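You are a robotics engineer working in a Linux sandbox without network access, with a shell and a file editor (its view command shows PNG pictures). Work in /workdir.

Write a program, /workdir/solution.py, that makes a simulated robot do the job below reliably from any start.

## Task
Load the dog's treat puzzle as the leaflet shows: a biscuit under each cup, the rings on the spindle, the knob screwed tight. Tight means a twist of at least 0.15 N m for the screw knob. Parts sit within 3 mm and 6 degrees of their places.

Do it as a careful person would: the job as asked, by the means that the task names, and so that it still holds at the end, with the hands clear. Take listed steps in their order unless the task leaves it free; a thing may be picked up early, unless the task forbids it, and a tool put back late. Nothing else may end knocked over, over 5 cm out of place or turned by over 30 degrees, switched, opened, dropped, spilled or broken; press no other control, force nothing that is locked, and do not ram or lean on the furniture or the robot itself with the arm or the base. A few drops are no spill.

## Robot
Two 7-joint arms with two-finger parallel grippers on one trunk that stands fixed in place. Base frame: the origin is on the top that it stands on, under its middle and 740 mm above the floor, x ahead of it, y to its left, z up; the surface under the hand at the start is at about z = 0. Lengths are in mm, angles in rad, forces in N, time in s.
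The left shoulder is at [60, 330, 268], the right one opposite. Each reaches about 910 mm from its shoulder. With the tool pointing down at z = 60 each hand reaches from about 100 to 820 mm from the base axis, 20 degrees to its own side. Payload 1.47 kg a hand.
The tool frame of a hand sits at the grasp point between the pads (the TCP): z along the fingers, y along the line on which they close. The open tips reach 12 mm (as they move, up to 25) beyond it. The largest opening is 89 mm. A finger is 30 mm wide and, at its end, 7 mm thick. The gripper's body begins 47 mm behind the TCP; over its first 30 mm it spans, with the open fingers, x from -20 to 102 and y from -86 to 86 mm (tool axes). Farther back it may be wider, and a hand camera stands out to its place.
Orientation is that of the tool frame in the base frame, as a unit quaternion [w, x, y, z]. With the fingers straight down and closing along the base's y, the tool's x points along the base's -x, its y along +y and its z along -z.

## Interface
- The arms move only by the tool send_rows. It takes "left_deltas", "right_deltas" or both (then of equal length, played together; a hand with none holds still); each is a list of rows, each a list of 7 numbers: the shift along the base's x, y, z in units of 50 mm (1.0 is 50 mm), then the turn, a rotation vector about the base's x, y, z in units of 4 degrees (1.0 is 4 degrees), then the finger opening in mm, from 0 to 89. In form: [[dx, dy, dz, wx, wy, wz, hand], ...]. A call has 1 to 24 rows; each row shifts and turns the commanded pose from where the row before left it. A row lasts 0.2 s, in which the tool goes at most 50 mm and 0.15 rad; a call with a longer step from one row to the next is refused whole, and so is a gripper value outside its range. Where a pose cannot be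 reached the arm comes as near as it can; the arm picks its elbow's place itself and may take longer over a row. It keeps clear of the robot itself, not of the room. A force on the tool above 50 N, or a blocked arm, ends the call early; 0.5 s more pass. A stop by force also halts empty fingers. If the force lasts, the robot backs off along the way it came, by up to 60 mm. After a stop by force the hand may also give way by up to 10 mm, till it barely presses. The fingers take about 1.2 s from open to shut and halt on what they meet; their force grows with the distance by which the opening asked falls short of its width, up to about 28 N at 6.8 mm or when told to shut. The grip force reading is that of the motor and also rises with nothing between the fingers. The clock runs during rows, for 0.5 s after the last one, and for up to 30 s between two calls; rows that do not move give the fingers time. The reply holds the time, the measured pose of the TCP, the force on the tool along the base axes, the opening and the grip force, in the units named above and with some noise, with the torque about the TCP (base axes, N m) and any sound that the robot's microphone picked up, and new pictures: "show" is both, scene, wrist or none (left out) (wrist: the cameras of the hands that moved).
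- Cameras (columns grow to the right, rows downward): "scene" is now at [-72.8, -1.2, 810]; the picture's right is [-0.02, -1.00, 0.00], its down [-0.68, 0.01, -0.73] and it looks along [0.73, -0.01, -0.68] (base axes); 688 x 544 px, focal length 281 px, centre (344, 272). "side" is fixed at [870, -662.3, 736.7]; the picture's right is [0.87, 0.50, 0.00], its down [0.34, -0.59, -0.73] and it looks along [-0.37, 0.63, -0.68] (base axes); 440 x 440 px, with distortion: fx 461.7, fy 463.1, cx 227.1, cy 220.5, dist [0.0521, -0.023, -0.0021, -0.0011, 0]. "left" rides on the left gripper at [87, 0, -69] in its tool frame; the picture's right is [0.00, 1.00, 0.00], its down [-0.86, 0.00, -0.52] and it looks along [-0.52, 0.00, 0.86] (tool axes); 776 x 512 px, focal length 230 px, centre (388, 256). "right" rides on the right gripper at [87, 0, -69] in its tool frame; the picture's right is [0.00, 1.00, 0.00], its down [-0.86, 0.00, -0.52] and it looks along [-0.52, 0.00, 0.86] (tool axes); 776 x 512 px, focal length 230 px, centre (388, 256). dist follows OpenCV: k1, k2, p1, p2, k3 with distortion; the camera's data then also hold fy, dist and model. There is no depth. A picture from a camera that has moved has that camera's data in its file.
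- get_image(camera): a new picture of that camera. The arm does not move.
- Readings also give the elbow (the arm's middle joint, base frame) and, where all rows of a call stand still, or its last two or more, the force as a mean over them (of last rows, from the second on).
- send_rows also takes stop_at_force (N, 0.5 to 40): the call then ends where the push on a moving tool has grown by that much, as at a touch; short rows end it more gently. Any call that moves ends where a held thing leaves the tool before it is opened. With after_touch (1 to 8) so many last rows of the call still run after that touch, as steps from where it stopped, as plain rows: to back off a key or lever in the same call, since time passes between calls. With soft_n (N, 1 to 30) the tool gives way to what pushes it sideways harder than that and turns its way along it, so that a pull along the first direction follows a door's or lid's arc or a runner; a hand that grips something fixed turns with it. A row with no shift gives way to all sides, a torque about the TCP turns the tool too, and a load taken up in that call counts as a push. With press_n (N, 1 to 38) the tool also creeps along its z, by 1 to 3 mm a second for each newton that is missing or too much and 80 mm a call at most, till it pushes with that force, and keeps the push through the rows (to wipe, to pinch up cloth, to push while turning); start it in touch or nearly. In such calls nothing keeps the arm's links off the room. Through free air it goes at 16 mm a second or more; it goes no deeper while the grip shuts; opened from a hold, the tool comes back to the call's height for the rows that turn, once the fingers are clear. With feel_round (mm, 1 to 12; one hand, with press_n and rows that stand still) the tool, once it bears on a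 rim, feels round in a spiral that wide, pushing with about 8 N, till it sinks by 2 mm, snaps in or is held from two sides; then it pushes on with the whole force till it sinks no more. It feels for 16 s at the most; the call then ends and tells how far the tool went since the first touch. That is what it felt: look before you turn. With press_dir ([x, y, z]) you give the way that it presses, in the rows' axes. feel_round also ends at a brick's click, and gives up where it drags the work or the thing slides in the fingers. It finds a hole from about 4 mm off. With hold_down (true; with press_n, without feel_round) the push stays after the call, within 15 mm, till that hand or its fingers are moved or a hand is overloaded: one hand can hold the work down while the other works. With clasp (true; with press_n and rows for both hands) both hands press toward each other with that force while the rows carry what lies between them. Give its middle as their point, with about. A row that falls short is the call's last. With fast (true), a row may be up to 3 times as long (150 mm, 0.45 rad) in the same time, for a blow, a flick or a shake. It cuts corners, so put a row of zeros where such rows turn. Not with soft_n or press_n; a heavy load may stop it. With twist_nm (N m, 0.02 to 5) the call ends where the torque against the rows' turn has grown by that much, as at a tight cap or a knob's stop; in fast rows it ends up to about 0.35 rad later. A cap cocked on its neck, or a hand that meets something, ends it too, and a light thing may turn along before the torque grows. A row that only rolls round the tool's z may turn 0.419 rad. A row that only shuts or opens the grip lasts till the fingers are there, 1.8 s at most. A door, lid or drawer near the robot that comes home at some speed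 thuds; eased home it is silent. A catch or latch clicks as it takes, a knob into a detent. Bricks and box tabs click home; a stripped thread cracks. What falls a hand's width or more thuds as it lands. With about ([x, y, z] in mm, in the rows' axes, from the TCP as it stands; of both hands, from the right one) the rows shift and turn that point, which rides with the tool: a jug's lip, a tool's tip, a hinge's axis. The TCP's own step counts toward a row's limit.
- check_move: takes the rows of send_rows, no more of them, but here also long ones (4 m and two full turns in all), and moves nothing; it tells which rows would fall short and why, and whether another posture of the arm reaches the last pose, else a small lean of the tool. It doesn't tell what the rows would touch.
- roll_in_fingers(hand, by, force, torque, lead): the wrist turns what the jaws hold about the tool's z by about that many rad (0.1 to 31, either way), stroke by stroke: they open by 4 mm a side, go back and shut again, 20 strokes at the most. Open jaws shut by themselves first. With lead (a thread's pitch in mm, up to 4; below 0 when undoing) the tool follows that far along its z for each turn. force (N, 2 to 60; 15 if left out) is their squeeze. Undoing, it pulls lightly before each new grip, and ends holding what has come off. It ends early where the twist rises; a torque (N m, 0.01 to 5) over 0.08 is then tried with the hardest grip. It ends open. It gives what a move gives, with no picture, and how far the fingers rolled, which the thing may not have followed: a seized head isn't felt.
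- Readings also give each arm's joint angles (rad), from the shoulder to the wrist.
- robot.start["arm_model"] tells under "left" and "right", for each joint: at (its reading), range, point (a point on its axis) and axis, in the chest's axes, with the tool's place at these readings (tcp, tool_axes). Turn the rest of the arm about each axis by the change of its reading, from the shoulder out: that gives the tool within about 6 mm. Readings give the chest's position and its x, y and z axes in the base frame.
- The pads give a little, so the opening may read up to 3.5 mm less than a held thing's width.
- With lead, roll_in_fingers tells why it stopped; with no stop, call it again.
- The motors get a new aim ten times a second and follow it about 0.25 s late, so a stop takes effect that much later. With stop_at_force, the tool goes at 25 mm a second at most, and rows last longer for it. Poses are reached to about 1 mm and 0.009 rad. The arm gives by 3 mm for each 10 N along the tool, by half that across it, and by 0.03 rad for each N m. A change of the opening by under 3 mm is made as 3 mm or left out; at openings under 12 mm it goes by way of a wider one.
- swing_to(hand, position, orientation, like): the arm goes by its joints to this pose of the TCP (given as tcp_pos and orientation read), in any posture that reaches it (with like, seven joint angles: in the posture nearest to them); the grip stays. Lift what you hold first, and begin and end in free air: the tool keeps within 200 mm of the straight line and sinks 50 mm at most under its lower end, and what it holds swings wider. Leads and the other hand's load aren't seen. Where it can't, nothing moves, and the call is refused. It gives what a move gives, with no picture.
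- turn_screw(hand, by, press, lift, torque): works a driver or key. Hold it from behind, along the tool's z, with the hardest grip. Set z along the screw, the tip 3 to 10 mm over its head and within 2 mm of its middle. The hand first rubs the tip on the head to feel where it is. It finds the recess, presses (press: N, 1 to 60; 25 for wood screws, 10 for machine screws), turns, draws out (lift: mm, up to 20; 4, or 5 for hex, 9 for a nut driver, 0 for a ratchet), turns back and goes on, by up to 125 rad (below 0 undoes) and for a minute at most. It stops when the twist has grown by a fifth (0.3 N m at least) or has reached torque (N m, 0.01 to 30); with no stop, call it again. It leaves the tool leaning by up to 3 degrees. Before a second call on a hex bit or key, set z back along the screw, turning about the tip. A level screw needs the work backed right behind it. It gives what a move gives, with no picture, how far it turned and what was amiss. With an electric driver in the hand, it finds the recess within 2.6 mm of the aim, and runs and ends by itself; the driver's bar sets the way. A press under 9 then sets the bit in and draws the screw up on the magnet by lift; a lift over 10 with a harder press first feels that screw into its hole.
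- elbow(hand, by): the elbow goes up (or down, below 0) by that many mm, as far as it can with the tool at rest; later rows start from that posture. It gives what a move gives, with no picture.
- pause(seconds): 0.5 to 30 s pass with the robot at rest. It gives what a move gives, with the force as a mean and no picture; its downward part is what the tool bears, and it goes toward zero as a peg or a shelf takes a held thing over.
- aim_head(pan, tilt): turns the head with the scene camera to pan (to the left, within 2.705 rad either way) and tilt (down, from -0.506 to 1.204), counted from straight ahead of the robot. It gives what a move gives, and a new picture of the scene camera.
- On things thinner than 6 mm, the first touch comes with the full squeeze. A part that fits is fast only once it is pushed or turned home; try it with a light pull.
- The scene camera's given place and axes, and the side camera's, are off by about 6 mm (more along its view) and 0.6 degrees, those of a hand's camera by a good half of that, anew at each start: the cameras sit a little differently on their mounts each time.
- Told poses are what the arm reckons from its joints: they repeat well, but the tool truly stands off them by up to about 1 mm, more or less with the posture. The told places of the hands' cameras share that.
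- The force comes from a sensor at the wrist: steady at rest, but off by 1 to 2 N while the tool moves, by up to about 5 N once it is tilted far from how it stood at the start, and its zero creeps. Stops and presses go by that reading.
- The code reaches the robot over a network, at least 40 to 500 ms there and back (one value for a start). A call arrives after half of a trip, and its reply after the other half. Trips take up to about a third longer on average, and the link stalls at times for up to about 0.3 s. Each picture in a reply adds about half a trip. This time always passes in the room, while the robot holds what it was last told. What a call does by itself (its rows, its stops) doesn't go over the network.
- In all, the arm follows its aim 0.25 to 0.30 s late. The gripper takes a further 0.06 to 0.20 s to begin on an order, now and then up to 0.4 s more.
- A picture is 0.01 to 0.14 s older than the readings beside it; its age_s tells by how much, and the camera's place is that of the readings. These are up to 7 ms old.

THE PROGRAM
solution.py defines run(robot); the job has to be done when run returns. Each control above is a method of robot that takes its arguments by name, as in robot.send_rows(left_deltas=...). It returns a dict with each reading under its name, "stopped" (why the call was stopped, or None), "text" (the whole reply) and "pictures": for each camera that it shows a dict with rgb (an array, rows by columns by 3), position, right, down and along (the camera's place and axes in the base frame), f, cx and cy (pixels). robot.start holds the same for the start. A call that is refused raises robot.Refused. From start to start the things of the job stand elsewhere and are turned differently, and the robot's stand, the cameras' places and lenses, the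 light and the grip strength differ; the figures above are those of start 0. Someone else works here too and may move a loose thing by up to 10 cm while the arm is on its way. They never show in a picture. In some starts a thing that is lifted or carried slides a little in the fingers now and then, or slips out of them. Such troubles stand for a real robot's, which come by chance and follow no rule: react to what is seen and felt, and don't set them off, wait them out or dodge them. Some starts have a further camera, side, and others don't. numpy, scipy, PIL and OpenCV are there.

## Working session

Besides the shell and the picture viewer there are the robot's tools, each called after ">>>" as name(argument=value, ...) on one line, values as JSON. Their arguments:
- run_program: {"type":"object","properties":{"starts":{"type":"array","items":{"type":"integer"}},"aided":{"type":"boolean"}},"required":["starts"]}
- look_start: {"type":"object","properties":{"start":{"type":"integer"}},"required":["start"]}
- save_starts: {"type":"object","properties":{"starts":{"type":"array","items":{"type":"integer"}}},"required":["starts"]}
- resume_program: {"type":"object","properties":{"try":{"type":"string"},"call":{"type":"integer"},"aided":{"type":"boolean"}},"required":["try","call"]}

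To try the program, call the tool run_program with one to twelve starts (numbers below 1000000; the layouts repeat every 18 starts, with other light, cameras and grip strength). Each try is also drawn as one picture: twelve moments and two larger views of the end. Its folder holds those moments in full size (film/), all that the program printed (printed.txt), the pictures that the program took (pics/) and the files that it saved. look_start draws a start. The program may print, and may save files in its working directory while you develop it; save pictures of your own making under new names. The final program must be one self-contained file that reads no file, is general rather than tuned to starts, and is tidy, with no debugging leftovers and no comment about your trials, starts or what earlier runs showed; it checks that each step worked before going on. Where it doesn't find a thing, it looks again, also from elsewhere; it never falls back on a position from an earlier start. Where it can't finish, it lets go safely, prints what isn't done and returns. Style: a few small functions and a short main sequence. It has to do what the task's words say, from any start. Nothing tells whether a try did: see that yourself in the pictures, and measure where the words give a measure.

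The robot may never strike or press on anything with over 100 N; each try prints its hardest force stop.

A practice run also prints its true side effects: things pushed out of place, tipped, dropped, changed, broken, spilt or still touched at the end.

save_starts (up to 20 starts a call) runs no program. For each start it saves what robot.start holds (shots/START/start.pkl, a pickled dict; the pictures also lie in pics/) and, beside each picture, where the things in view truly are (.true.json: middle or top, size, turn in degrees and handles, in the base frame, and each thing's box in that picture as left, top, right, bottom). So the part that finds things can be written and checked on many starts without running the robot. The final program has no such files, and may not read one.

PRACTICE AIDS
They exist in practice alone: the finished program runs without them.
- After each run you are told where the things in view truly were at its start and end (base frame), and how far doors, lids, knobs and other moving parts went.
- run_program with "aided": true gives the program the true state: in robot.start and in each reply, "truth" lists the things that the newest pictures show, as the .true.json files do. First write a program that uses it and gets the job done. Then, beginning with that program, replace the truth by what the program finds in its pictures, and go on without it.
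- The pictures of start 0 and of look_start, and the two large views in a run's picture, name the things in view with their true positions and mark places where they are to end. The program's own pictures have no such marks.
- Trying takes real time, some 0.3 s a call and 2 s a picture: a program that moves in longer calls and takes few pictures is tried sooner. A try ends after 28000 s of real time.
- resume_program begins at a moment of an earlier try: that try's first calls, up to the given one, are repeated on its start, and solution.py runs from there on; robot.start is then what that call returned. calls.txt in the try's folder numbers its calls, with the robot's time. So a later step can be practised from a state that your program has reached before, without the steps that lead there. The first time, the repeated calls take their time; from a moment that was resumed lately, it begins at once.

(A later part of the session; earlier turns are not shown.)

```bash
cd /workdir && sed -n 1000,1448p solution.py
```

```text
    extent = (part.points - point) @ across
    point += across * (extent.min() + extent.max()) / 2
    point[2] = max(point[2] - 14, part.foot[2] + 1.5)
    return np.ptp(extent), point


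def shallowness(grasp):
    """How much higher the tips are at the part's middle than at their lowest corner."""
    return 15 * abs(np.sin(grasp.pitch)) - grasp.aside * np.sin(grasp.pitch) + grasp.lift


def grasp_pose(part, grasp):
    width, point = hold_on(part, grasp)
    tips = tool_pose(point + (0, 0, shallowness(grasp)), grasp.yaw, grasp.pitch)
    return tips @ pose((grasp.aside, 0, -tip(width)))


def clearance(tool, width, spare, obstacles):
    """The least gap between the obstacles and the hand as it opens round this width."""
    x, y, z = apply(inv(tool), obstacles).T
    end, half, gap = tip(width), (width + spare) / 2, 50
    for back, front, side, low in ((-15, 15, half + 7, end), (-15, 15, half + 14, end - 14),
                                   (-19, 19, half + 30, end - 37), (-20, 102, 86, -47)):
        out = np.array([np.maximum(back - x, x - front), np.abs(y) - side, z - low])
        gap = np.min(norm(np.maximum(out, 0), axis=0) + np.minimum(out.max(0), 0), initial=gap)
    return gap


def room_for(part, grasp, obstacles):
    return clearance(grasp_pose(part, grasp), hold_on(part, grasp)[0], grasp.spare, obstacles)


def best_grasp(part, yaw, pitch, obstacles, lifts):
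    """The deepest and most central grasp that keeps clear of the obstacles, and its cost."""
    width, graded = hold_on(part, Grasp(yaw))[0], []
    for style in grid(span(10 + 5 * (width // 25), 5), (7, 14), lifts):
        grasp = Grasp(yaw, pitch, *style)
        cramped = 10 * np.exp(-room_for(part, grasp, obstacles) / 3) + (14 - grasp.spare) / 10
        shallow = np.exp((shallowness(grasp) - KINDS[part.kind].leeway) / 1.5)
        graded.append((cramped + shallow + (grasp.aside / 12) ** 2 + 3 * abs(pitch), grasp))
    return min(graded, key=first)


def goal_poses(bench, step):
    """The poses of a part in its place that are as good as each other."""
    yaws = np.arange(0, 2 * pi - 1e-6, symmetry(step.kind) or radians(15))
    return [bench.board.T @ pose(step.place, (0, 0, yaw)) for yaw in yaws]


def routes(bench, step, part, grasp):
    """The hands and goals that this grasp allows, with how awkward each is."""
    start = grasp_pose(part, grasp)
    for hand in bench.hands:
        for goal in goal_poses(bench, step) if hand.reaches(start) else ():
            end = goal @ inv(part.T) @ start
            if hand.reaches(end):
                turns = [wrap(hand.yaw(T) - hand.outward(T[:3, 3])) for T in (start, end)]
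                yield 0.3 * norm(turns) ** 2 + 0.5 * (hand.sign * part.middle[1] < -20), hand, goal


def plan(bench, step, part):
    """The best hand, grasp and goal for bringing the part to its place."""
    obstacles, plans = bench.beside(part), []
    for yaw, pitch in radians(grid(np.arange(0, 360, 5), (0, 10, 20, 28))):
        route = min(routes(bench, step, part, Grasp(yaw, pitch)), key=first, default=None)
        if route:
            awkwardness, hand, goal = route
            cost, grasp = best_grasp(part, yaw, pitch, obstacles, (0, KINDS[part.kind].leeway))
            plans.append((cost + awkwardness, hand, grasp, goal))
    if not plans:
        raise Trouble(f"the {part.kind} is out of reach")
    return min(plans, key=first)[1:]


def reach_for(bench, hand, part, views, grasp):
    """Lowers the open fingers round a part; gives the part as it was seen on the way."""
    others = bench.around(part)
    if hand is not bench.hand:      # each arm is off in its own way, so it looks for itself
        bench.use(hand)
        views = bench.look_twice(part.middle)
        part = fit(views, part, SAME_TILT, others)
        bench.use(hand)
    hand.opening = hold_on(part, grasp)[0] + grasp.spare
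    ready = nudged(grasp_pose(part, grasp), (0, 0, 26))
    hand.travel(ready)
    if hand.feel(ready, 4) > 3:
        raise Trouble(f"something is in the way of the {part.kind}")
    view = hand.look()
    seen = fit([*views, view], part, SAME_TILT, others)
    if view.likeness(seen, others) < LIKELY - 0.2:
        raise Trouble(f"the {part.kind} is not where it was")
    goal = grasp_pose(seen, grasp)
    hand.move(nudged(goal, (0, 0, 24)))
    if hand.feel(goal) > 2.5:
        aside = hand.opening / 2 + 3
        tips = grid((-10, 0, 10), (-aside, aside), [tip(hand.opening)])
        bench.bumps.append(apply(hand.tool, tips))
        raise Trouble(f"the fingers met something beside the {part.kind}")
    return seen


def pick(bench, hand, part, views, grasp):
    """Grips a part, and notes how it sits in the fingers."""
    seen = reach_for(bench, hand, part, views, grasp)
    hand.grip(hold_on(seen, grasp)[0], KINDS[part.kind].treat)
    held = Thing(part.kind, inv(hand.tool) @ seen.T)
    axis = held.T[:3, 2]        # the jaws centre the part and square it up
    held.T = nudged(held.turned(np.cross(axis, axis * (1, 0, 1))), (0, -held.middle[1], 0))
    hand.held, hand.source = held, seen.T
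    bench.forget(part)
    bench.bumps.clear()
    if not hand.grips():
        raise Trouble(f"the fingers missed the {part.kind}")


# ---------------------------------------------------------------- rings that are hemmed in

HOOK = Grasp(0, radians(28), aside=12.3, lift=6.5)      # a finger's corner dips into the hole
PULL = 24


def plan_pull(bench, ring):
    """The hand, the hooking grasp and the shift that give a ring the most room."""
    obstacles, plans = bench.beside(ring), []
    for yaw, wall in grid(radians(np.arange(0, 360, 10)), (1, -1)):
        grasp = HOOK._replace(yaw=yaw, spare=2 * ring.shape[0].bore - 7, wall=wall)
        shift = PULL * wall * level(yaw + pi / 2)
        way = [Thing(ring.kind, nudged(ring.T, share * shift)) for share in (0, 0.5, 1)]
        rooms = [min(norm((obstacles - at.middle)[:, :2], axis=1).min(), 45) for at in way]
        cramped = 30 * np.exp(-min(room_for(at, grasp, obstacles) for at in way) / 3)
        plans += [(cramped - sum(rooms) + (hand is not bench.hand), hand, grasp, shift)
                  for hand in bench.hands if all(hand.reaches(grasp_pose(at, grasp)) for at in way)]
    if not plans:
        raise Trouble(f"the {ring.kind} is out of reach")
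    return min(plans, key=first)[1:]


def pull_free(bench, ring, views):
    """Hooks a finger's corner into a ring's hole, and slides the ring into the open."""
    hand, grasp, shift = plan_pull(bench, ring)
    seen = reach_for(bench, hand, ring, views, grasp)
    hand.send(hand.steps(hand.tool, nudged(hand.tool, shift), 2), stop_at_force=7)
    bench.forget(ring)
    bench.note(Thing(ring.kind, hand.tool @ inv(grasp_pose(seen, grasp)) @ seen.T))
    hand.move(nudged(hand.tool, -shift / 16), hand.raised(hand.tool))
    bench.bumps.clear()


# ---------------------------------------------------------------- parts that have fallen

PITCHES = radians(np.arange(-24, 49, 6))


def plan_righting(bench, part):
    """The best hand and grasp for a part that leans or lies, and the pitch to end at."""
    obstacles, plans = bench.beside(part), []
    along = np.arctan2(-part.T[1, 2], -part.T[0, 2])
    ways = [(along + pi * (sense < 0), pitch, sense) for sense, pitch in grid((1, -1), PITCHES)]
    ways += [(along + pi / 2, 0, 0), (along - pi / 2, 0, 0)]      # by its ends, to get it free
    for yaw, pitch, sense in ways:
        last = np.clip(pitch + sense * tilt(part.T), PITCHES[0], PITCHES[-1])
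        left = tilt(part.T) - abs(last - pitch)
        cost, grasp = best_grasp(part, yaw, pitch, obstacles, (0, 3, 6))
        cost += 8 * left + 6 * (left > radians(31))
        plans += [(cost + 0.5 * (hand.sign * part.middle[1] < 0), hand, grasp, last)
                  for hand in bench.hands if hand.reaches(grasp_pose(part, grasp))]
    if not plans:
        raise Trouble(f"the fallen {part.kind} is out of reach")
    return min(plans, key=first)[1:]


def free_spot(bench, pitch):
    """The tool's pose that rests the held part where there is most room, best in a tray."""
    hand = bench.hand
    obstacles, options = bench.obstacles(hand.carried()), []
    spots = grid(np.arange(440, 620, 15), hand.sign * np.arange(60, 440, 15), [0])
    spots[:, 2] = bench.floor(spots)
    for yaw in hand.sign * radians((90, 115, 140)):
        tool = tool_pose((0, 0, 0), yaw, pitch)
        tool = nudged(tool, -hand.carried(tool).foot)
        for spot in spots:
            goal = nudged(tool, spot)
            room = min(norm(obstacles[:, :2] - spot[:2], axis=1).min() - 30, 20)
            if room > 0 and hand.reaches(goal):
                room = min(room, clearance(goal, hand.gripped, 14, obstacles))
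                options.append((room + 2 * spot[2] - abs(spot[1]) / 50 - abs(yaw), goal))
    if not options:
        raise Trouble(f"there is no room to stand the {hand.held.kind} up")
    return max(options, key=first)[1]


def stand_up(bench, part, views):
    """Turns a fallen part as far upright as the wrist allows, and lets it settle."""
    hand, grasp, pitch = plan_righting(bench, part)
    pick(bench, hand, part, views, grasp)
    hand.set_down(free_spot(bench, pitch))
    bench.release()


# ---------------------------------------------------------------- placing

# For a part that binds on its way in, unless it is a biscuit, which might crumble.
PUSHES = {"press_n": 5}, {"press_n": 4, "feel_round": 3}


def watch_held(hand, view):
    """Follows the held part where it slid in the fingers."""
    axes, expected = view.tool[:3, :3], hand.carried()
    slack = (0.1, 0.5, 2, 0.5, 2, 2)
    part = fit([view], expected, slack, axes=axes)
    swivels = [expected.turned(angle * axes[:, 1]) for angle in radians(span(24, 4))]
    for poses, least in ([expected.T], LIKELY - 0.1), (swivels, LIKELY):
        for rough in candidates([view], part.kind, poses, np.outer(span(10, 0.7), axes[:, 2])):
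            slid = fit([view], rough, slack, axes=axes)
            if view.likeness(slid) > max(view.likeness(part) + 0.08, least):
                part = slid
    shift, turn = between(expected.T, part.T)
    if norm(shift) > 1.5 or norm(turn) > radians(4):
        hand.held = Thing(part.kind, inv(view.tool) @ part.T)


def seating_pose(bench, step):
    """The tool's pose that puts the held part in its place, with the least turn."""
    T = upright(bench.hand.carried().T)
    if symmetry(step.kind):
        spin = min((between(T, goal)[1] for goal in goal_poses(bench, step)), key=norm)
        T = nudged(T, turn=(0, 0, spin[2]))
    T[:3, 3] = bench.placed(step).T[:3, 3]
    return T @ inv(bench.hand.held.T)


def line_up(bench, step):
    """Brings the held part to just above its place, by sight; gives the pose to end at."""
    hand = bench.hand
    for _ in range(4):
        view = hand.look()
        watch_held(hand, view)
        bench.track_board([view], held=[hand.carried()])
        seated = seating_pose(bench, step)
        hover = nudged(seated, (0, 0, step.mouth - step.place[2] + 5))
        shift, turn = between(hand.tool, hover)
        if norm(shift[:2]) < 0.6 and abs(shift[2]) < 2 and norm(turn) < radians(0.8):
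            break
        if norm(shift[:2]) > 15:
            hand.travel(hover)
        else:
            hand.move(nudged(hover, (0, 0, max(0, -shift[2]))))
        if hand.tool[2, 3] > hover[2, 3] + 2:
            hand.feel(hover, 4)
    return seated


def insert(bench, step):
    """Lowers the held part till it bears in its place."""
    hand = bench.hand

    def blocked(seated):
        hand.feel(nudged(seated, (0, 0, -2)))
        return hand.tool[2, 3] - seated[2, 3] > step.proud + 3.5

    for _ in range(3):
        seated = line_up(bench, step)
        if not blocked(seated):
            return
        for push in () if "biscuit" in step.kind else PUSHES:
            hand.rest(2, press_dir=[0, 0, -1], **push)
            seated[:2, 3] = hand.tool[:2, 3]
            if not blocked(seated):
                return
        hand.move(nudged(hand.tool, (0, 0, 4)))
    raise Trouble(f"the {step.kind} does not go in")


def headroom(bench, part, goal):
    """The height at which a part is carried clear of what stands near its way."""
    points = bench.obstacles(part)
    way = np.linspace(part.T[:2, 3], goal[:2, 3], 30)
    near = norm(points[:, None, :2] - way, axis=2).min(1) < KINDS[part.kind].width / 2 + 45
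    return np.max(points[near, 2], initial=30) + 15


def load(bench, step):
    """Brings a part to its place, or at least upright and into the open."""
    part, views = bench.find(step.kind)
    if tilt(part.T) > radians(10):
        return stand_up(bench, part, views)
    hand, grasp, goal = plan(bench, step, part)
    if step in RINGS and room_for(part, grasp, bench.beside(part)) < 3:
        return pull_free(bench, part, views)
    pick(bench, hand, part, views, grasp)
    hand.travel(goal @ inv(hand.held.T), headroom(bench, part, goal))
    insert(bench, step)
    hand.let_go()


def empty_hand(bench):
    """Sets a held part back where it came from, or notes where it was lost."""
    hand = bench.hand
    try:
        if hand.held and hand.grips():
            hand.set_down(hand.source @ inv(hand.held.T))
    except Trouble:
        if hand.grips():
            hand.feel(nudged(hand.tool, (0, 0, -hand.carried().foot[2])), 4)
    if hand.held:
        bench.release()


def in_place(bench, step):
    """Whether the step's part is seen in its place. One that sits askew is noted as loose."""
    views = bench.look_twice(bench.placed(step).middle)
    bench.track_board(views, [step])
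    expected = bench.placed(step)
    guess = Thing(step.kind, nudged(expected.T, (0, 0, step.proud)))
    part = bench.inspect(guess, views, bench.on_board(guess), step.mouth - step.place[2])
    if not part:
        return False
    shift = part.middle - expected.middle
    down = -3 < shift[2] < 1.2 * step.proud + 2.5
    if down and norm(shift[:2]) < 2.8 and tilt(part.T) < radians(5):
        bench.forget(part)
        return True
    bench.note(part)
    return False


def attempt(action, bench, *details):
    """What the action gives; after trouble None, with the hand empty again."""
    try:
        for hand in bench.hands:
            hand.unwind()
        return action(bench, *details)
    except (Trouble, bench.hand.robot.Refused) as trouble:
        print(f"Trying again, as {trouble}.")
        bench.hand.lift_elbow()
        empty_hand(bench)


def survey(bench):
    """Finds the board, the trays and the parts, and calibrates both cameras on the way."""
    for hand in reversed(bench.hands):
        hand.swing_home()
    for hand, tray in zip(bench.hands, LOOKOUTS):
        bench.use(hand)
        lookouts = [bench.board.middle if bench.board else BOARD_LOOKOUTS[0], *BOARD_LOOKOUTS]
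        if not any(attempt(Bench.find_board, bench, around) for around in lookouts):
            raise Trouble("the puzzle board was not found")
        bench.take_stock(tray)


def complete(bench, step):
    """Works at a step till its part is seen in its place."""
    for _ in range(8):
        attempt(load, bench, step)
        if attempt(in_place, bench, step):
            return bench.done.append(step)
    raise Trouble(f"the {step.kind} could not be put in its place")


def check_again(bench, steps):
    """Does those of these steps over whose parts are no longer in place."""
    for step in steps:
        if not attempt(in_place, bench, step):
            bench.done.remove(step)
            complete(bench, step)


# ---------------------------------------------------------------- the knob

TIGHT = 0.2             # N m
THREAD = 1.75           # the spindle's pitch
STROKE = 2.8            # the turn for each grip; it keeps the wrist well inside its range


def bears_twist(hand):
    """Grips the knob and turns it on in small steps; tells whether it then bears TIGHT."""
    slack = hand.twist
    hand.grip(KINDS[KNOB.kind].width)
    for _ in range(15):
        hand.send([(np.zeros(3), (0, 0, radians(-0.8)))] + [(np.zeros(3), np.zeros(3))] * 2)
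        if hand.twist - slack > TIGHT:
            return True
    return False


def screw_down(bench):
    """Turns the knob till it stops; tells whether it is tight."""
    guess = Thing(KNOB.kind, nudged(bench.placed(KNOB).T, (0, 0, 6)))
    hand = bench.use_nearest(guess.middle)
    views = bench.look_twice(guess.middle)
    knob = bench.inspect(guess, views, bench.on_board(guess))
    if not knob or tilt(knob.T) > radians(10):
        raise Trouble("the screw knob is not on the spindle")
    yaw = hand.outward(knob.middle)
    knob = reach_for(bench, hand, Thing(KNOB.kind, upright(knob.T)), views, Grasp(yaw))
    for _ in range(20):
        hand.move(tool_pose((*knob.middle[:2], hand.tool[2, 3]), yaw + STROKE / 2))
        reply = hand.read(hand.robot.roll_in_fingers(
            hand=hand.side, by=STROKE, force=15, torque=TIGHT, lead=THREAD))
        hand.opening = hand.width
        if reply["stopped"]:
            break
    tight = bears_twist(hand)
    hand.let_go()
    return tight


def tighten(bench):
    """Screws the knob down till it both bears the twist and is seen to sit on the rings."""
    for _ in range(3):
        if attempt(screw_down, bench) and attempt(in_place, bench, KNOB._replace(proud=0)):
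            bench.tight = True
            return
        check_again(bench, [KNOB])
    raise Trouble("the screw knob does not get tight")


# ---------------------------------------------------------------- the job

def left_to_do(bench):
    missing = Counter(step.kind for step in LEAFLET if step not in bench.done)
    left = [f"placing {count} x {kind}" for kind, count in missing.items()]
    return left if bench.tight else [*left, "tightening the knob"]


def clear_hands(bench):
    """Sets down what is still held, and parks both hands."""
    for retreat in (lambda: empty_hand(bench), *(hand.park for hand in bench.hands)):
        try:
            retreat()
        except (Trouble, bench.hand.robot.Refused) as trouble:
            print(f"While clearing the hands: {trouble}.")


def run(robot):
    bench = Bench(robot)
    try:
        survey(bench)
        for step in BISCUITS:
            complete(bench, step)
        check_again(bench, BISCUITS[:-1])
        for step in (*CUPS, *RINGS, KNOB):
            complete(bench, step)
        tighten(bench)
        check_again(bench, CUPS)
        print("The puzzle is loaded and its knob is tight.")
    except (Trouble, robot.Refused) as trouble:
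        print(f"Stopped, as {trouble}. Not done: {', '.join(left_to_do(bench))}.")
    clear_hands(bench)
```

>>> run_program(starts=[500,501,502,503,504,505,506,507,508,509,510,511])

```text
start 500: the program ran to its end; ended at 968 s after 434 calls; force stops 0; side effects: none; picture: runs/039_start500/film.png
truly, at the start (base frame, mm): puzzle board middle [546.0, -105.0, 46.0], turned -13.0 degrees; marrow biscuit middle [592.0, -464.0, 14.0], turned 109.0 degrees; red puzzle cup middle [500.0, 124.0, 28.0], turned 90.0 degrees; marrow biscuit middle [576.0, -416.0, 14.0], turned 109.0 degrees; yellow puzzle cup middle [500.0, 189.0, 28.0], turned 110.0 degrees; marrow biscuit middle [560.0, -369.0, 14.0], turned 109.0 degrees; green puzzle cup middle [500.0, 254.0, 28.0], turned 75.0 degrees; marrow biscuit middle [544.0, -322.0, 14.0], turned 109.0 degrees; blue puzzle cup middle [498.0, 318.0, 28.0], turned 115.0 degrees; ring biscuit middle [513.0, -454.0, 10.0], turned 109.0 degrees; chew ring middle [576.0, 134.0, 10.0], turned 90.0 degrees; ring biscuit middle [487.0, -378.0, 10.0], turned 109.0 degrees; chew ring middle [576.0, 216.0, 10.0], turned 90.0 degrees; screw knob middle [576.0, 302.0, 18.0], turned 90.0 degrees; leaflet middle [256.0, -140.0, 133.0], turned 91.0 degrees; parts tray middle [540.0, 222.0, 7.0], turned 90.0 degrees
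truly, at the end (base frame, mm): puzzle board middle [545.0, -105.0, 46.0], turned -13.0 degrees; marrow biscuit middle [440.0, -124.0, 31.0], turned 173.0 degrees; red puzzle cup middle [459.0, -43.0, 45.0], turned 93.0 degrees; marrow biscuit middle [632.0, -167.0, 31.0], turned 127.0 degrees; yellow puzzle cup middle [650.0, -86.0, 45.0], turned 77.0 degrees; marrow biscuit middle [651.0, -86.0, 31.0], turned 155.0 degrees; green puzzle cup middle [440.0, -125.0, 45.0], turned 47.0 degrees; marrow biscuit middle [459.0, -43.0, 31.0], turned -173.0 degrees; blue puzzle cup middle [629.0, -166.0, 45.0], turned 59.0 degrees; ring biscuit middle [546.0, -105.0, 57.0], turned 140.0 degrees; chew ring middle [546.0, -105.0, 45.0], turned 91.0 degrees; ring biscuit middle [546.0, -105.0, 33.0], turned 135.0 degrees; chew ring middle [545.0, -105.0, 69.0], turned 60.0 degrees; screw knob middle [545.0, -105.0, 89.0], turned 25.0 degrees; treat tray middle [530.0, -405.0, 7.0], turned 109.0 degrees; parts tray middle [540.0, 222.0, 7.0], turned 90.0 degrees
truly, parts that move: iron heat dial turns from 0 (shut) to 270 (open) degrees: 0 at the start, 0 to 0 on the way, 0 at the end
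The puzzle is loaded and its knob is tight.

start 501: the program ran to its end; ended at 1032 s after 454 calls; force stops 0; side effects: none; picture: runs/039_start501/film.png
truly, at the start (base frame, mm): puzzle board middle [525.0, -42.0, 46.0], turned 83.0 degrees; marrow biscuit middle [579.0, -419.0, 14.0], turned 107.0 degrees; red puzzle cup middle [494.0, 175.0, 28.0], turned 90.0 degrees; marrow biscuit middle [564.0, -371.0, 14.0], turned 107.0 degrees; yellow puzzle cup middle [493.0, 240.0, 28.0], turned 110.0 degrees; marrow biscuit middle [550.0, -323.0, 14.0], turned 107.0 degrees; green puzzle cup middle [493.0, 305.0, 28.0], turned 75.0 degrees; marrow biscuit middle [536.0, -275.0, 14.0], turned 107.0 degrees; blue puzzle cup middle [491.0, 369.0, 28.0], turned 115.0 degrees; ring biscuit middle [500.0, -406.0, 10.0], turned 107.0 degrees; chew ring middle [570.0, 185.0, 10.0], turned 90.0 degrees; ring biscuit middle [477.0, -329.0, 10.0], turned 107.0 degrees; chew ring middle [569.0, 267.0, 10.0], turned 90.0 degrees; screw knob middle [569.0, 353.0, 18.0], turned 90.0 degrees; leaflet middle [244.0, -128.0, 133.0], turned 93.0 degrees; treat tray middle [519.0, -358.0, 7.0], turned 107.0 degrees
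truly, at the end (base frame, mm): puzzle board middle [524.0, -43.0, 46.0], turned 88.0 degrees; marrow biscuit middle [561.0, -143.0, 31.0], turned 119.0 degrees; red puzzle cup middle [477.0, -139.0, 45.0], turned 72.0 degrees; marrow biscuit middle [486.0, 56.0, 31.0], turned -166.0 degrees; yellow puzzle cup middle [487.0, 56.0, 45.0], turned 87.0 degrees; marrow biscuit middle [570.0, 53.0, 31.0], turned 148.0 degrees; green puzzle cup middle [562.0, -143.0, 45.0], turned 28.0 degrees; marrow biscuit middle [478.0, -140.0, 31.0], turned 119.0 degrees; blue puzzle cup middle [569.0, 53.0, 45.0], turned 88.0 degrees; ring biscuit middle [525.0, -44.0, 57.0], turned 148.0 degrees; chew ring middle [525.0, -43.0, 45.0], turned 88.0 degrees; ring biscuit middle [525.0, -43.0, 33.0], turned 134.0 degrees; chew ring middle [525.0, -44.0, 69.0], turned 61.0 degrees; screw knob middle [524.0, -43.0, 89.0], turned 33.0 degrees; treat tray middle [519.0, -358.0, 7.0], turned 107.0 degrees; parts tray middle [533.0, 273.0, 7.0], turned 90.0 degrees
The puzzle is loaded and its knob is tight.

start 502: the program ran to its end; ended at 1093 s after 452 calls; force stops 0; side effects: none; picture: runs/039_start502/film.png
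truly, at the start (base frame, mm): puzzle board middle [477.0, -57.0, 46.0], turned 34.0 degrees; marrow biscuit middle [577.0, -428.0, 14.0], turned 93.0 degrees; red puzzle cup middle [450.0, 174.0, 28.0], turned 90.0 degrees; marrow biscuit middle [574.0, -379.0, 14.0], turned 93.0 degrees; yellow puzzle cup middle [450.0, 239.0, 28.0], turned 110.0 degrees; marrow biscuit middle [571.0, -329.0, 14.0], turned 93.0 degrees; green puzzle cup middle [450.0, 304.0, 28.0], turned 75.0 degrees; marrow biscuit middle [568.0, -279.0, 14.0], turned 93.0 degrees; blue puzzle cup middle [448.0, 368.0, 28.0], turned 115.0 degrees; ring biscuit middle [503.0, -398.0, 10.0], turned 93.0 degrees; chew ring middle [526.0, 184.0, 10.0], turned 90.0 degrees; ring biscuit middle [498.0, -318.0, 10.0], turned 93.0 degrees; chew ring middle [526.0, 266.0, 10.0], turned 90.0 degrees; screw knob middle [526.0, 352.0, 18.0], turned 90.0 degrees; parts tray middle [490.0, 272.0, 7.0], turned 90.0 degrees; treat tray middle [533.0, -356.0, 7.0], turned 93.0 degrees
truly, at the end (base frame, mm): puzzle board middle [471.0, -57.0, 46.0], turned 31.0 degrees; marrow biscuit middle [577.0, -41.0, 31.0], turned 126.0 degrees; red puzzle cup middle [366.0, -73.0, 45.0], turned 77.0 degrees; marrow biscuit middle [410.0, -143.0, 31.0], turned 170.0 degrees; yellow puzzle cup middle [533.0, 30.0, 45.0], turned 121.0 degrees; marrow biscuit middle [366.0, -72.0, 31.0], turned 170.0 degrees; green puzzle cup middle [409.0, -143.0, 45.0], turned 32.0 degrees; marrow biscuit middle [534.0, 30.0, 31.0], turned 140.0 degrees; blue puzzle cup middle [574.0, -42.0, 45.0], turned 103.0 degrees; ring biscuit middle [472.0, -58.0, 33.0], turned 125.0 degrees; chew ring middle [470.0, -57.0, 45.0], turned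 91.0 degrees; ring biscuit middle [472.0, -56.0, 57.0], turned 125.0 degrees; chew ring middle [471.0, -57.0, 69.0], turned 46.0 degrees; screw knob middle [471.0, -57.0, 89.0], turned 33.0 degrees; treat tray middle [533.0, -357.0, 7.0], turned 94.0 degrees; parts tray middle [490.0, 272.0, 7.0], turned 90.0 degrees
Trying again, as the marrow biscuit is not where it was.
The puzzle is loaded and its knob is tight.

start 503: the program ran to its end; ended at 988 s after 416 calls; force stops 0; side effects: none; picture: runs/039_start503/film.png
truly, at the start (base frame, mm): puzzle board middle [549.0, -65.0, 46.0], turned 0.0 degrees; marrow biscuit middle [567.0, -465.0, 14.0], turned 68.0 degrees; red puzzle cup middle [489.0, 50.0, 24.0], turned 64.0 degrees; marrow biscuit middle [586.0, -419.0, 14.0], turned 68.0 degrees; yellow puzzle cup middle [500.0, 189.0, 28.0], turned 110.0 degrees; marrow biscuit middle [605.0, -373.0, 14.0], turned 68.0 degrees; green puzzle cup middle [500.0, 254.0, 28.0], turned 75.0 degrees; marrow biscuit middle [624.0, -326.0, 14.0], turned 68.0 degrees; blue puzzle cup middle [498.0, 318.0, 28.0], turned 115.0 degrees; ring biscuit middle [514.0, -405.0, 10.0], turned 68.0 degrees; chew ring middle [576.0, 134.0, 10.0], turned 90.0 degrees; ring biscuit middle [544.0, -331.0, 10.0], turned 68.0 degrees; chew ring middle [576.0, 216.0, 10.0], turned 90.0 degrees; screw knob middle [576.0, 302.0, 18.0], turned 90.0 degrees; leaflet middle [246.0, -132.0, 133.0], turned 99.0 degrees; parts tray middle [540.0, 222.0, 7.0], turned 90.0 degrees
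truly, at the end (base frame, mm): puzzle board middle [548.0, -65.0, 46.0], turned 0.0 degrees; marrow biscuit middle [647.0, -23.0, 31.0], turned 112.0 degrees; red puzzle cup middle [450.0, -24.0, 45.0], turned 94.0 degrees; marrow biscuit middle [450.0, -22.0, 31.0], turned 83.0 degrees; yellow puzzle cup middle [646.0, -23.0, 45.0], turned 90.0 degrees; marrow biscuit middle [645.0, -106.0, 31.0], turned 98.0 degrees; green puzzle cup middle [450.0, -107.0, 45.0], turned 60.0 degrees; marrow biscuit middle [450.0, -107.0, 31.0], turned 68.0 degrees; blue puzzle cup middle [644.0, -107.0, 45.0], turned 73.0 degrees; ring biscuit middle [550.0, -65.0, 33.0], turned 112.0 degrees; chew ring middle [548.0, -65.0, 45.0], turned 90.0 degrees; ring biscuit middle [548.0, -65.0, 57.0], turned 97.0 degrees; chew ring middle [548.0, -65.0, 69.0], turned 59.0 degrees; screw knob middle [548.0, -65.0, 89.0], turned 30.0 degrees; treat tray middle [559.0, -381.0, 7.0], turned 68.0 degrees; parts tray middle [540.0, 222.0, 7.0], turned 90.0 degrees
The puzzle is loaded and its knob is tight.

start 504: the program ran to its end; ended at 1038 s after 449 calls; force stops 0; side effects: none; picture: runs/039_start504/film.png
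truly, at the start (base frame, mm): puzzle board middle [493.0, -83.0, 46.0], turned 173.0 degrees; marrow biscuit middle [560.0, -416.0, 14.0], turned 107.0 degrees; red puzzle cup middle [476.0, 158.0, 28.0], turned 119.0 degrees; marrow biscuit middle [545.0, -369.0, 14.0], turned 107.0 degrees; yellow puzzle cup middle [471.0, 241.0, 28.0], turned 115.0 degrees; marrow biscuit middle [531.0, -321.0, 14.0], turned 107.0 degrees; green puzzle cup middle [466.0, 306.0, 28.0], turned 80.0 degrees; marrow biscuit middle [516.0, -273.0, 14.0], turned 107.0 degrees; blue puzzle cup middle [458.0, 369.0, 28.0], turned 120.0 degrees; ring biscuit middle [481.0, -404.0, 10.0], turned 107.0 degrees; chew ring middle [552.0, 172.0, 10.0], turned -18.0 degrees; ring biscuit middle [457.0, -328.0, 10.0], turned 107.0 degrees; chew ring middle [545.0, 275.0, 10.0], turned 95.0 degrees; screw knob middle [537.0, 360.0, 18.0], turned 95.0 degrees; leaflet middle [219.0, -17.0, 133.0], turned 89.0 degrees; treat tray middle [500.0, -356.0, 7.0], turned 107.0 degrees
truly, at the end (base frame, mm): puzzle board middle [492.0, -84.0, 46.0], turned 173.0 degrees; marrow biscuit middle [391.0, -113.0, 31.0], turned 130.0 degrees; red puzzle cup middle [585.0, -137.0, 45.0], turned 97.0 degrees; marrow biscuit middle [584.0, -137.0, 31.0], turned 160.0 degrees; yellow puzzle cup middle [390.0, -113.0, 45.0], turned 83.0 degrees; marrow biscuit middle [595.0, -54.0, 31.0], turned 175.0 degrees; green puzzle cup middle [594.0, -54.0, 45.0], turned 53.0 degrees; marrow biscuit middle [401.0, -29.0, 31.0], turned 130.0 degrees; blue puzzle cup middle [398.0, -31.0, 45.0], turned 101.0 degrees; ring biscuit middle [492.0, -83.0, 57.0], turned 144.0 degrees; chew ring middle [492.0, -83.0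, 45.0], turned 19.0 degrees; ring biscuit middle [492.0, -84.0, 33.0], turned 130.0 degrees; chew ring middle [492.0, -84.0, 69.0], turned 58.0 degrees; screw knob middle [492.0, -84.0, 89.0], turned 30.0 degrees; treat tray middle [500.0, -356.0, 7.0], turned 107.0 degrees; parts tray middle [508.0, 277.0, 7.0], turned 95.0 degrees
Trying again, as the yellow cup is not where it was.
The puzzle is loaded and its knob is tight.

start 505: the program ran to its end; ended at 959 s after 417 calls; force stops 0; side effects: none; picture: runs/039_start505/film.png
truly, at the start (base frame, mm): puzzle board middle [483.0, -11.0, 46.0], turned -165.0 degrees; marrow biscuit middle [487.0, -419.0, 14.0], turned 75.0 degrees; red puzzle cup middle [450.0, 174.0, 28.0], turned 90.0 degrees; marrow biscuit middle [500.0, -371.0, 14.0], turned 75.0 degrees; yellow puzzle cup middle [450.0, 239.0, 28.0], turned 110.0 degrees; marrow biscuit middle [513.0, -322.0, 14.0], turned 75.0 degrees; green puzzle cup middle [450.0, 304.0, 28.0], turned 75.0 degrees; marrow biscuit middle [526.0, -274.0, 14.0], turned 75.0 degrees; blue puzzle cup middle [448.0, 368.0, 28.0], turned 115.0 degrees; ring biscuit middle [427.0, -366.0, 10.0], turned 75.0 degrees; chew ring middle [530.0, 168.0, 10.0], turned 163.0 degrees; ring biscuit middle [448.0, -289.0, 10.0], turned 75.0 degrees; chew ring middle [526.0, 266.0, 10.0], turned 90.0 degrees; screw knob middle [526.0, 352.0, 18.0], turned 90.0 degrees; parts tray middle [490.0, 272.0, 7.0], turned 90.0 degrees; leaflet middle [189.0, -7.0, 133.0], turned 86.0 degrees
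truly, at the end (base frame, mm): puzzle board middle [482.0, -11.0, 46.0], turned -165.0 degrees; marrow biscuit middle [376.0, 5.0, 31.0], turned 135.0 degrees; red puzzle cup middle [588.0, -27.0, 45.0], turned 90.0 degrees; marrow biscuit middle [567.0, 55.0, 31.0], turned 75.0 degrees; yellow puzzle cup middle [398.0, -77.0, 45.0], turned 105.0 degrees; marrow biscuit middle [398.0, -77.0, 31.0], turned 75.0 degrees; green puzzle cup middle [566.0, 54.0, 45.0], turned 75.0 degrees; marrow biscuit middle [587.0, -27.0, 31.0], turned 75.0 degrees; blue puzzle cup middle [375.0, 5.0, 45.0], turned 51.0 degrees; ring biscuit middle [482.0, -11.0, 33.0], turned 119.0 degrees; chew ring middle [482.0, -12.0, 45.0], turned 178.0 degrees; ring biscuit middle [482.0, -11.0, 57.0], turned 110.0 degrees; chew ring middle [482.0, -12.0, 69.0], turned 60.0 degrees; screw knob middle [482.0, -11.0, 89.0], turned 28.0 degrees; treat tray middle [468.0, -336.0, 7.0], turned 75.0 degrees; parts tray middle [490.0, 272.0, 7.0], turned 90.0 degrees
The puzzle is loaded and its knob is tight.

start 506: the program ran to its end; ended at 1091 s after 456 calls; force stops 0; side effects: none; picture: runs/039_start506/film.png
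truly, at the start (base frame, mm): puzzle board middle [458.0, -55.0, 46.0], turned 96.0 degrees; marrow biscuit middle [497.0, -429.0, 14.0], turned 92.0 degrees; red puzzle cup middle [450.0, 174.0, 28.0], turned 90.0 degrees; marrow biscuit middle [495.0, -379.0, 14.0], turned 92.0 degrees; yellow puzzle cup middle [450.0, 239.0, 28.0], turned 110.0 degrees; marrow biscuit middle [493.0, -329.0, 14.0], turned 92.0 degrees; green puzzle cup middle [450.0, 304.0, 28.0], turned 75.0 degrees; marrow biscuit middle [491.0, -279.0, 14.0], turned 92.0 degrees; blue puzzle cup middle [448.0, 368.0, 28.0], turned 115.0 degrees; ring biscuit middle [423.0, -397.0, 10.0], turned 92.0 degrees; chew ring middle [526.0, 184.0, 10.0], turned 90.0 degrees; ring biscuit middle [420.0, -317.0, 10.0], turned 92.0 degrees; chew ring middle [526.0, 266.0, 10.0], turned 90.0 degrees; screw knob middle [526.0, 352.0, 18.0], turned 90.0 degrees; treat tray middle [454.0, -356.0, 7.0], turned 92.0 degrees; leaflet middle [190.0, 3.0, 133.0], turned 89.0 degrees
truly, at the end (base frame, mm): puzzle board middle [458.0, -55.0, 46.0], turned 96.0 degrees; marrow biscuit middle [407.0, 38.0, 31.0], turned 143.0 degrees; red puzzle cup middle [426.0, -157.0, 45.0], turned 66.0 degrees; marrow biscuit middle [427.0, -157.0, 31.0], turned 173.0 degrees; yellow puzzle cup middle [405.0, 37.0, 45.0], turned 96.0 degrees; marrow biscuit middle [510.0, -148.0, 31.0], turned 113.0 degrees; green puzzle cup middle [510.0, -149.0, 45.0], turned 37.0 degrees; marrow biscuit middle [489.0, 46.0, 31.0], turned 124.0 degrees; blue puzzle cup middle [487.0, 46.0, 45.0], turned 96.0 degrees; ring biscuit middle [459.0, -55.0, 33.0], turned 128.0 degrees; chew ring middle [458.0, -56.0, 69.0], turned 80.0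 degrees; ring biscuit middle [458.0, -55.0, 57.0], turned 128.0 degrees; chew ring middle [458.0, -55.0, 45.0], turned 54.0 degrees; screw knob middle [458.0, -55.0, 89.0], turned 26.0 degrees; treat tray middle [454.0, -354.0, 7.0], turned 92.0 degrees; parts tray middle [490.0, 272.0, 7.0], turned 90.0 degrees
Trying again, as the blue cup is not where it was.
The puzzle is loaded and its knob is tight.

start 507: the program ran to its end; ended at 1106 s after 427 calls; force stops 0; side effects: none; picture: runs/039_start507/film.png
truly, at the start (base frame, mm): puzzle board middle [480.0, -24.0, 46.0], turned -160.0 degrees; marrow biscuit middle [472.0, -426.0, 14.0], turned 74.0 degrees; red puzzle cup middle [432.0, 157.0, 28.0], turned -169.0 degrees; marrow biscuit middle [486.0, -378.0, 14.0], turned 74.0 degrees; yellow puzzle cup middle [437.0, 241.0, 28.0], turned 106.0 degrees; marrow biscuit middle [501.0, -330.0, 14.0], turned 74.0 degrees; green puzzle cup middle [442.0, 306.0, 28.0], turned 71.0 degrees; marrow biscuit middle [515.0, -282.0, 14.0], turned 74.0 degrees; blue puzzle cup middle [444.0, 370.0, 28.0], turned 111.0 degrees; ring biscuit middle [413.0, -372.0, 10.0], turned 74.0 degrees; chew ring middle [519.0, 160.0, 10.0], turned 131.0 degrees; ring biscuit middle [436.0, -295.0, 10.0], turned 74.0 degrees; chew ring middle [515.0, 263.0, 10.0], turned 86.0 degrees; screw knob middle [521.0, 349.0, 18.0], turned 86.0 degrees; treat tray middle [455.0, -343.0, 7.0], turned 74.0 degrees; leaflet middle [192.0, -65.0, 133.0], turned 91.0 degrees
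truly, at the end (base frame, mm): puzzle board middle [548.0, -43.0, 46.0], turned -154.0 degrees; marrow biscuit middle [442.0, -49.0, 31.0], turned 129.0 degrees; red puzzle cup middle [654.0, -38.0, 45.0], turned 173.0 degrees; marrow biscuit middle [619.0, 38.0, 31.0], turned 85.0 degrees; yellow puzzle cup middle [479.0, -125.0, 45.0], turned 116.0 degrees; marrow biscuit middle [479.0, -125.0, 31.0], turned 70.0 degrees; green puzzle cup middle [617.0, 38.0, 45.0], turned 26.0 degrees; marrow biscuit middle [655.0, -38.0, 31.0], turned 70.0 degrees; blue puzzle cup middle [440.0, -48.0, 45.0], turned 62.0 degrees; ring biscuit middle [549.0, -43.0, 57.0], turned 114.0 degrees; chew ring middle [549.0, -44.0, 45.0], turned 157.0 degrees; ring biscuit middle [550.0, -43.0, 33.0], turned 100.0 degrees; chew ring middle [549.0, -43.0, 69.0], turned 67.0 degrees; screw knob middle [548.0, -43.0, 89.0], turned 35.0 degrees; treat tray middle [455.0, -343.0, 7.0], turned 74.0 degrees; parts tray middle [479.0, 271.0, 7.0], turned 86.0 degrees
truly, parts that move: iron heat dial turns from 0 (shut) to 270 (open) degrees: 0 at the start, 0 to 0 on the way, 0 at the end
Trying again, as the puzzle board has moved between the views.
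The puzzle is loaded and its knob is tight.

start 508: the program ran to its end; ended at 550 s after 225 calls; force stops 0; side effects: none; picture: runs/039_start508/film.png
truly, at the start (base frame, mm): puzzle board middle [481.0, -56.0, 46.0], turned 96.0 degrees; marrow biscuit middle [550.0, -430.0, 14.0], turned 90.0 degrees; red puzzle cup middle [423.0, 179.0, 28.0], turned 68.0 degrees; marrow biscuit middle [550.0, -380.0, 14.0], turned 90.0 degrees; yellow puzzle cup middle [434.0, 242.0, 28.0], turned 107.0 degrees; marrow biscuit middle [550.0, -330.0, 14.0], turned 90.0 degrees; green puzzle cup middle [438.0, 307.0, 28.0], turned 72.0 degrees; marrow biscuit middle [550.0, -280.0, 14.0], turned 90.0 degrees; blue puzzle cup middle [439.0, 371.0, 28.0], turned 112.0 degrees; ring biscuit middle [478.0, -395.0, 10.0], turned 90.0 degrees; chew ring middle [516.0, 163.0, 10.0], turned 65.0 degrees; ring biscuit middle [478.0, -315.0, 10.0], turned 90.0 degrees; chew ring middle [512.0, 265.0, 10.0], turned 87.0 degrees; screw knob middle [516.0, 351.0, 18.0], turned 87.0 degrees; leaflet middle [208.0, -25.0, 133.0], turned 105.0 degrees; parts tray middle [476.0, 273.0, 7.0], turned 87.0 degrees
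truly, at the end (base frame, mm): puzzle board middle [481.0, -56.0, 46.0], turned 96.0 degrees; marrow biscuit middle [450.0, -158.0, 31.0], turned 154.0 degrees; red puzzle cup middle [423.0, 179.0, 28.0], turned 68.0 degrees; marrow biscuit middle [550.0, -380.0, 14.0], turned 90.0 degrees; yellow puzzle cup middle [434.0, 242.0, 28.0], turned 107.0 degrees; marrow biscuit middle [493.0, -274.0, 14.0], turned 90.0 degrees; green puzzle cup middle [438.0, 307.0, 28.0], turned 72.0 degrees; marrow biscuit middle [550.0, -280.0, 14.0], turned 90.0 degrees; blue puzzle cup middle [439.0, 371.0, 28.0], turned 112.0 degrees; ring biscuit middle [478.0, -395.0, 10.0], turned 90.0 degrees; chew ring middle [516.0, 163.0, 10.0], turned 65.0 degrees; ring biscuit middle [478.0, -315.0, 10.0], turned 90.0 degrees; chew ring middle [512.0, 265.0, 10.0], turned 87.0 degrees; screw knob middle [516.0, 351.0, 18.0], turned 87.0 degrees; treat tray middle [510.0, -355.0, 7.0], turned 90.0 degrees; parts tray middle [476.0, 273.0, 7.0], turned 87.0 degrees
Trying again, as the marrow biscuit is not where it was.
Trying again, as the fingers met something beside the marrow biscuit.
Trying again, as the fingers met something beside the marrow biscuit.
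Trying again, as the fingers met something beside the marrow biscuit.
Trying again, as the fingers met something beside the marrow biscuit.
Trying again, as the fingers met something beside the marrow biscuit.
Trying again, as the fingers met something beside the marrow biscuit.
Trying again, as the marrow biscuit is not where it was.
Stopped, as the marrow biscuit could not be put in its place. Not done: placing 3 x marrow biscuit, placing 1 x red cup, placing 1 x yellow cup, placing 1 x green cup, placing 1 x blue cup, placing 2 x ring biscuit, placing 2 x chew ring, placing 1 x screw knob, tightening the knob.

start 509: the program ran to its end; ended at 139 s after 35 calls; force stops 0; side effects: none; picture: runs/039_start509/film.png
truly, at the start (base frame, mm): puzzle board middle [494.0, -46.0, 46.0], turned -158.0 degrees; marrow biscuit middle [589.0, -398.0, 14.0], turned 91.0 degrees; red puzzle cup middle [477.0, 176.0, 28.0], turned 85.0 degrees; marrow biscuit middle [588.0, -348.0, 14.0], turned 91.0 degrees; yellow puzzle cup middle [482.0, 241.0, 28.0], turned 105.0 degrees; marrow biscuit middle [587.0, -298.0, 14.0], turned 91.0 degrees; green puzzle cup middle [488.0, 306.0, 28.0], turned 70.0 degrees; marrow biscuit middle [587.0, -248.0, 14.0], turned 91.0 degrees; blue puzzle cup middle [491.0, 370.0, 28.0], turned 110.0 degrees; ring biscuit middle [516.0, -364.0, 10.0], turned 91.0 degrees; chew ring middle [554.0, 180.0, 10.0], turned 85.0 degrees; ring biscuit middle [515.0, -284.0, 10.0], turned 91.0 degrees; chew ring middle [560.0, 262.0, 10.0], turned 85.0 degrees; screw knob middle [567.0, 348.0, 18.0], turned 85.0 degrees; leaflet middle [205.0, -23.0, 133.0], turned 92.0 degrees; treat tray middle [548.0, -324.0, 7.0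], turned 91.0 degrees
truly, at the end (base frame, mm): puzzle board middle [544.0, -9.0, 46.0], turned -159.0 degrees; marrow biscuit middle [589.0, -398.0, 14.0], turned 91.0 degrees; red puzzle cup middle [477.0, 176.0, 28.0], turned 85.0 degrees; marrow biscuit middle [588.0, -348.0, 14.0], turned 91.0 degrees; yellow puzzle cup middle [482.0, 241.0, 28.0], turned 105.0 degrees; marrow biscuit middle [587.0, -298.0, 14.0], turned 91.0 degrees; green puzzle cup middle [488.0, 306.0, 28.0], turned 70.0 degrees; marrow biscuit middle [587.0, -248.0, 14.0], turned 91.0 degrees; blue puzzle cup middle [491.0, 370.0, 28.0], turned 110.0 degrees; ring biscuit middle [516.0, -364.0, 10.0], turned 91.0 degrees; chew ring middle [554.0, 180.0, 10.0], turned 85.0 degrees; ring biscuit middle [515.0, -284.0, 10.0], turned 91.0 degrees; chew ring middle [560.0, 262.0, 10.0], turned 85.0 degrees; screw knob middle [567.0, 348.0, 18.0], turned 85.0 degrees; treat tray middle [548.0, -324.0, 7.0], turned 91.0 degrees; parts tray middle [525.0, 271.0, 7.0], turned 85.0 degrees
Trying again, as the puzzle board has moved between the views.
Trying again, as the puzzle board is not to be seen.
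Trying again, as the puzzle board is not to be seen.
Trying again, as the puzzle board is not to be seen.
Stopped, as the puzzle board was not found. Not done: placing 4 x marrow biscuit, placing 1 x red cup, placing 1 x yellow cup, placing 1 x green cup, placing 1 x blue cup, placing 2 x ring biscuit, placing 2 x chew ring, placing 1 x screw knob, tightening the knob.

start 510: the program ran to its end; ended at 1107 s after 441 calls; force stops 0; side effects: none; picture: runs/039_start510/film.png
truly, at the start (base frame, mm): puzzle board middle [476.0, -51.0, 46.0], turned 97.0 degrees; marrow biscuit middle [596.0, -429.0, 14.0], turned 116.0 degrees; red puzzle cup middle [500.0, 174.0, 28.0], turned 90.0 degrees; marrow biscuit middle [575.0, -384.0, 14.0], turned 116.0 degrees; yellow puzzle cup middle [500.0, 239.0, 28.0], turned 110.0 degrees; marrow biscuit middle [553.0, -339.0, 14.0], turned 116.0 degrees; green puzzle cup middle [500.0, 304.0, 28.0], turned 75.0 degrees; marrow biscuit middle [531.0, -294.0, 14.0], turned 116.0 degrees; blue puzzle cup middle [498.0, 368.0, 28.0], turned 115.0 degrees; ring biscuit middle [516.0, -429.0, 10.0], turned 116.0 degrees; chew ring middle [576.0, 184.0, 10.0], turned 90.0 degrees; ring biscuit middle [482.0, -357.0, 10.0], turned 116.0 degrees; chew ring middle [576.0, 266.0, 10.0], turned 90.0 degrees; screw knob middle [576.0, 352.0, 18.0], turned 90.0 degrees; leaflet middle [245.0, 4.0, 133.0], turned 92.0 degrees; parts tray middle [540.0, 272.0, 7.0], turned 90.0 degrees
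truly, at the end (base frame, mm): puzzle board middle [475.0, -51.0, 46.0], turned 96.0 degrees; marrow biscuit middle [528.0, -144.0, 31.0], turned 152.0 degrees; red puzzle cup middle [444.0, -154.0, 45.0], turned 36.0 degrees; marrow biscuit middle [422.0, 41.0, 31.0], turned -178.0 degrees; yellow puzzle cup middle [422.0, 41.0, 45.0], turned 96.0 degrees; marrow biscuit middle [506.0, 51.0, 31.0], turned 152.0 degrees; green puzzle cup middle [528.0, -145.0, 45.0], turned 37.0 degrees; marrow biscuit middle [444.0, -153.0, 31.0], turned 167.0 degrees; blue puzzle cup middle [503.0, 50.0, 45.0], turned 96.0 degrees; ring biscuit middle [474.0, -52.0, 57.0], turned 152.0 degrees; chew ring middle [475.0, -51.0, 45.0], turned 98.0 degrees; ring biscuit middle [476.0, -52.0, 33.0], turned -173.0 degrees; chew ring middle [475.0, -51.0, 69.0], turned 52.0 degrees; screw knob middle [475.0, -51.0, 89.0], turned 29.0 degrees; treat tray middle [528.0, -379.0, 7.0], turned 116.0 degrees; parts tray middle [540.0, 272.0, 7.0], turned 90.0 degrees
The puzzle is loaded and its knob is tight.

start 511: the program ran to its end; ended at 1032 s after 463 calls; force stops 0; side effects: none; picture: runs/039_start511/film.png
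truly, at the start (base frame, mm): puzzle board middle [548.0, -98.0, 46.0], turned -10.0 degrees; marrow biscuit middle [622.0, -476.0, 14.0], turned 88.0 degrees; red puzzle cup middle [511.0, 127.0, 28.0], turned 88.0 degrees; marrow biscuit middle [624.0, -426.0, 14.0], turned 88.0 degrees; yellow puzzle cup middle [513.0, 192.0, 28.0], turned 108.0 degrees; marrow biscuit middle [626.0, -376.0, 14.0], turned 88.0 degrees; green puzzle cup middle [516.0, 257.0, 28.0], turned 73.0 degrees; marrow biscuit middle [628.0, -326.0, 14.0], turned 88.0 degrees; blue puzzle cup middle [516.0, 321.0, 28.0], turned 113.0 degrees; ring biscuit middle [551.0, -438.0, 10.0], turned 88.0 degrees; chew ring middle [587.0, 135.0, 10.0], turned 88.0 degrees; ring biscuit middle [554.0, -358.0, 10.0], turned 88.0 degrees; chew ring middle [590.0, 217.0, 10.0], turned 88.0 degrees; screw knob middle [593.0, 303.0, 18.0], turned 88.0 degrees; parts tray middle [554.0, 224.0, 7.0], turned 88.0 degrees; treat tray middle [585.0, -399.0, 7.0], turned 88.0 degrees
truly, at the end (base frame, mm): puzzle board middle [548.0, -98.0, 46.0], turned -10.0 degrees; marrow biscuit middle [460.0, -39.0, 31.0], turned -178.0 degrees; red puzzle cup middle [459.0, -39.0, 45.0], turned 76.0 degrees; marrow biscuit middle [638.0, -156.0, 31.0], turned 107.0 degrees; yellow puzzle cup middle [652.0, -74.0, 45.0], turned 80.0 degrees; marrow biscuit middle [653.0, -75.0, 31.0], turned 90.0 degrees; green puzzle cup middle [444.0, -122.0, 45.0], turned 50.0 degrees; marrow biscuit middle [445.0, -121.0, 31.0], turned 122.0 degrees; blue puzzle cup middle [635.0, -157.0, 45.0], turned 61.0 degrees; ring biscuit middle [549.0, -98.0, 57.0], turned 122.0 degrees; chew ring middle [549.0, -99.0, 69.0], turned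 92.0 degrees; ring biscuit middle [548.0, -98.0, 33.0], turned 122.0 degrees; chew ring middle [549.0, -99.0, 45.0], turned 47.0 degrees; screw knob middle [548.0, -98.0, 89.0], turned 4.0 degrees; treat tray middle [585.0, -399.0, 7.0], turned 88.0 degrees; parts tray middle [554.0, 224.0, 7.0], turned 88.0 degrees
Trying again, as the marrow biscuit is not where it was.
The puzzle is loaded and its knob is tight.
```

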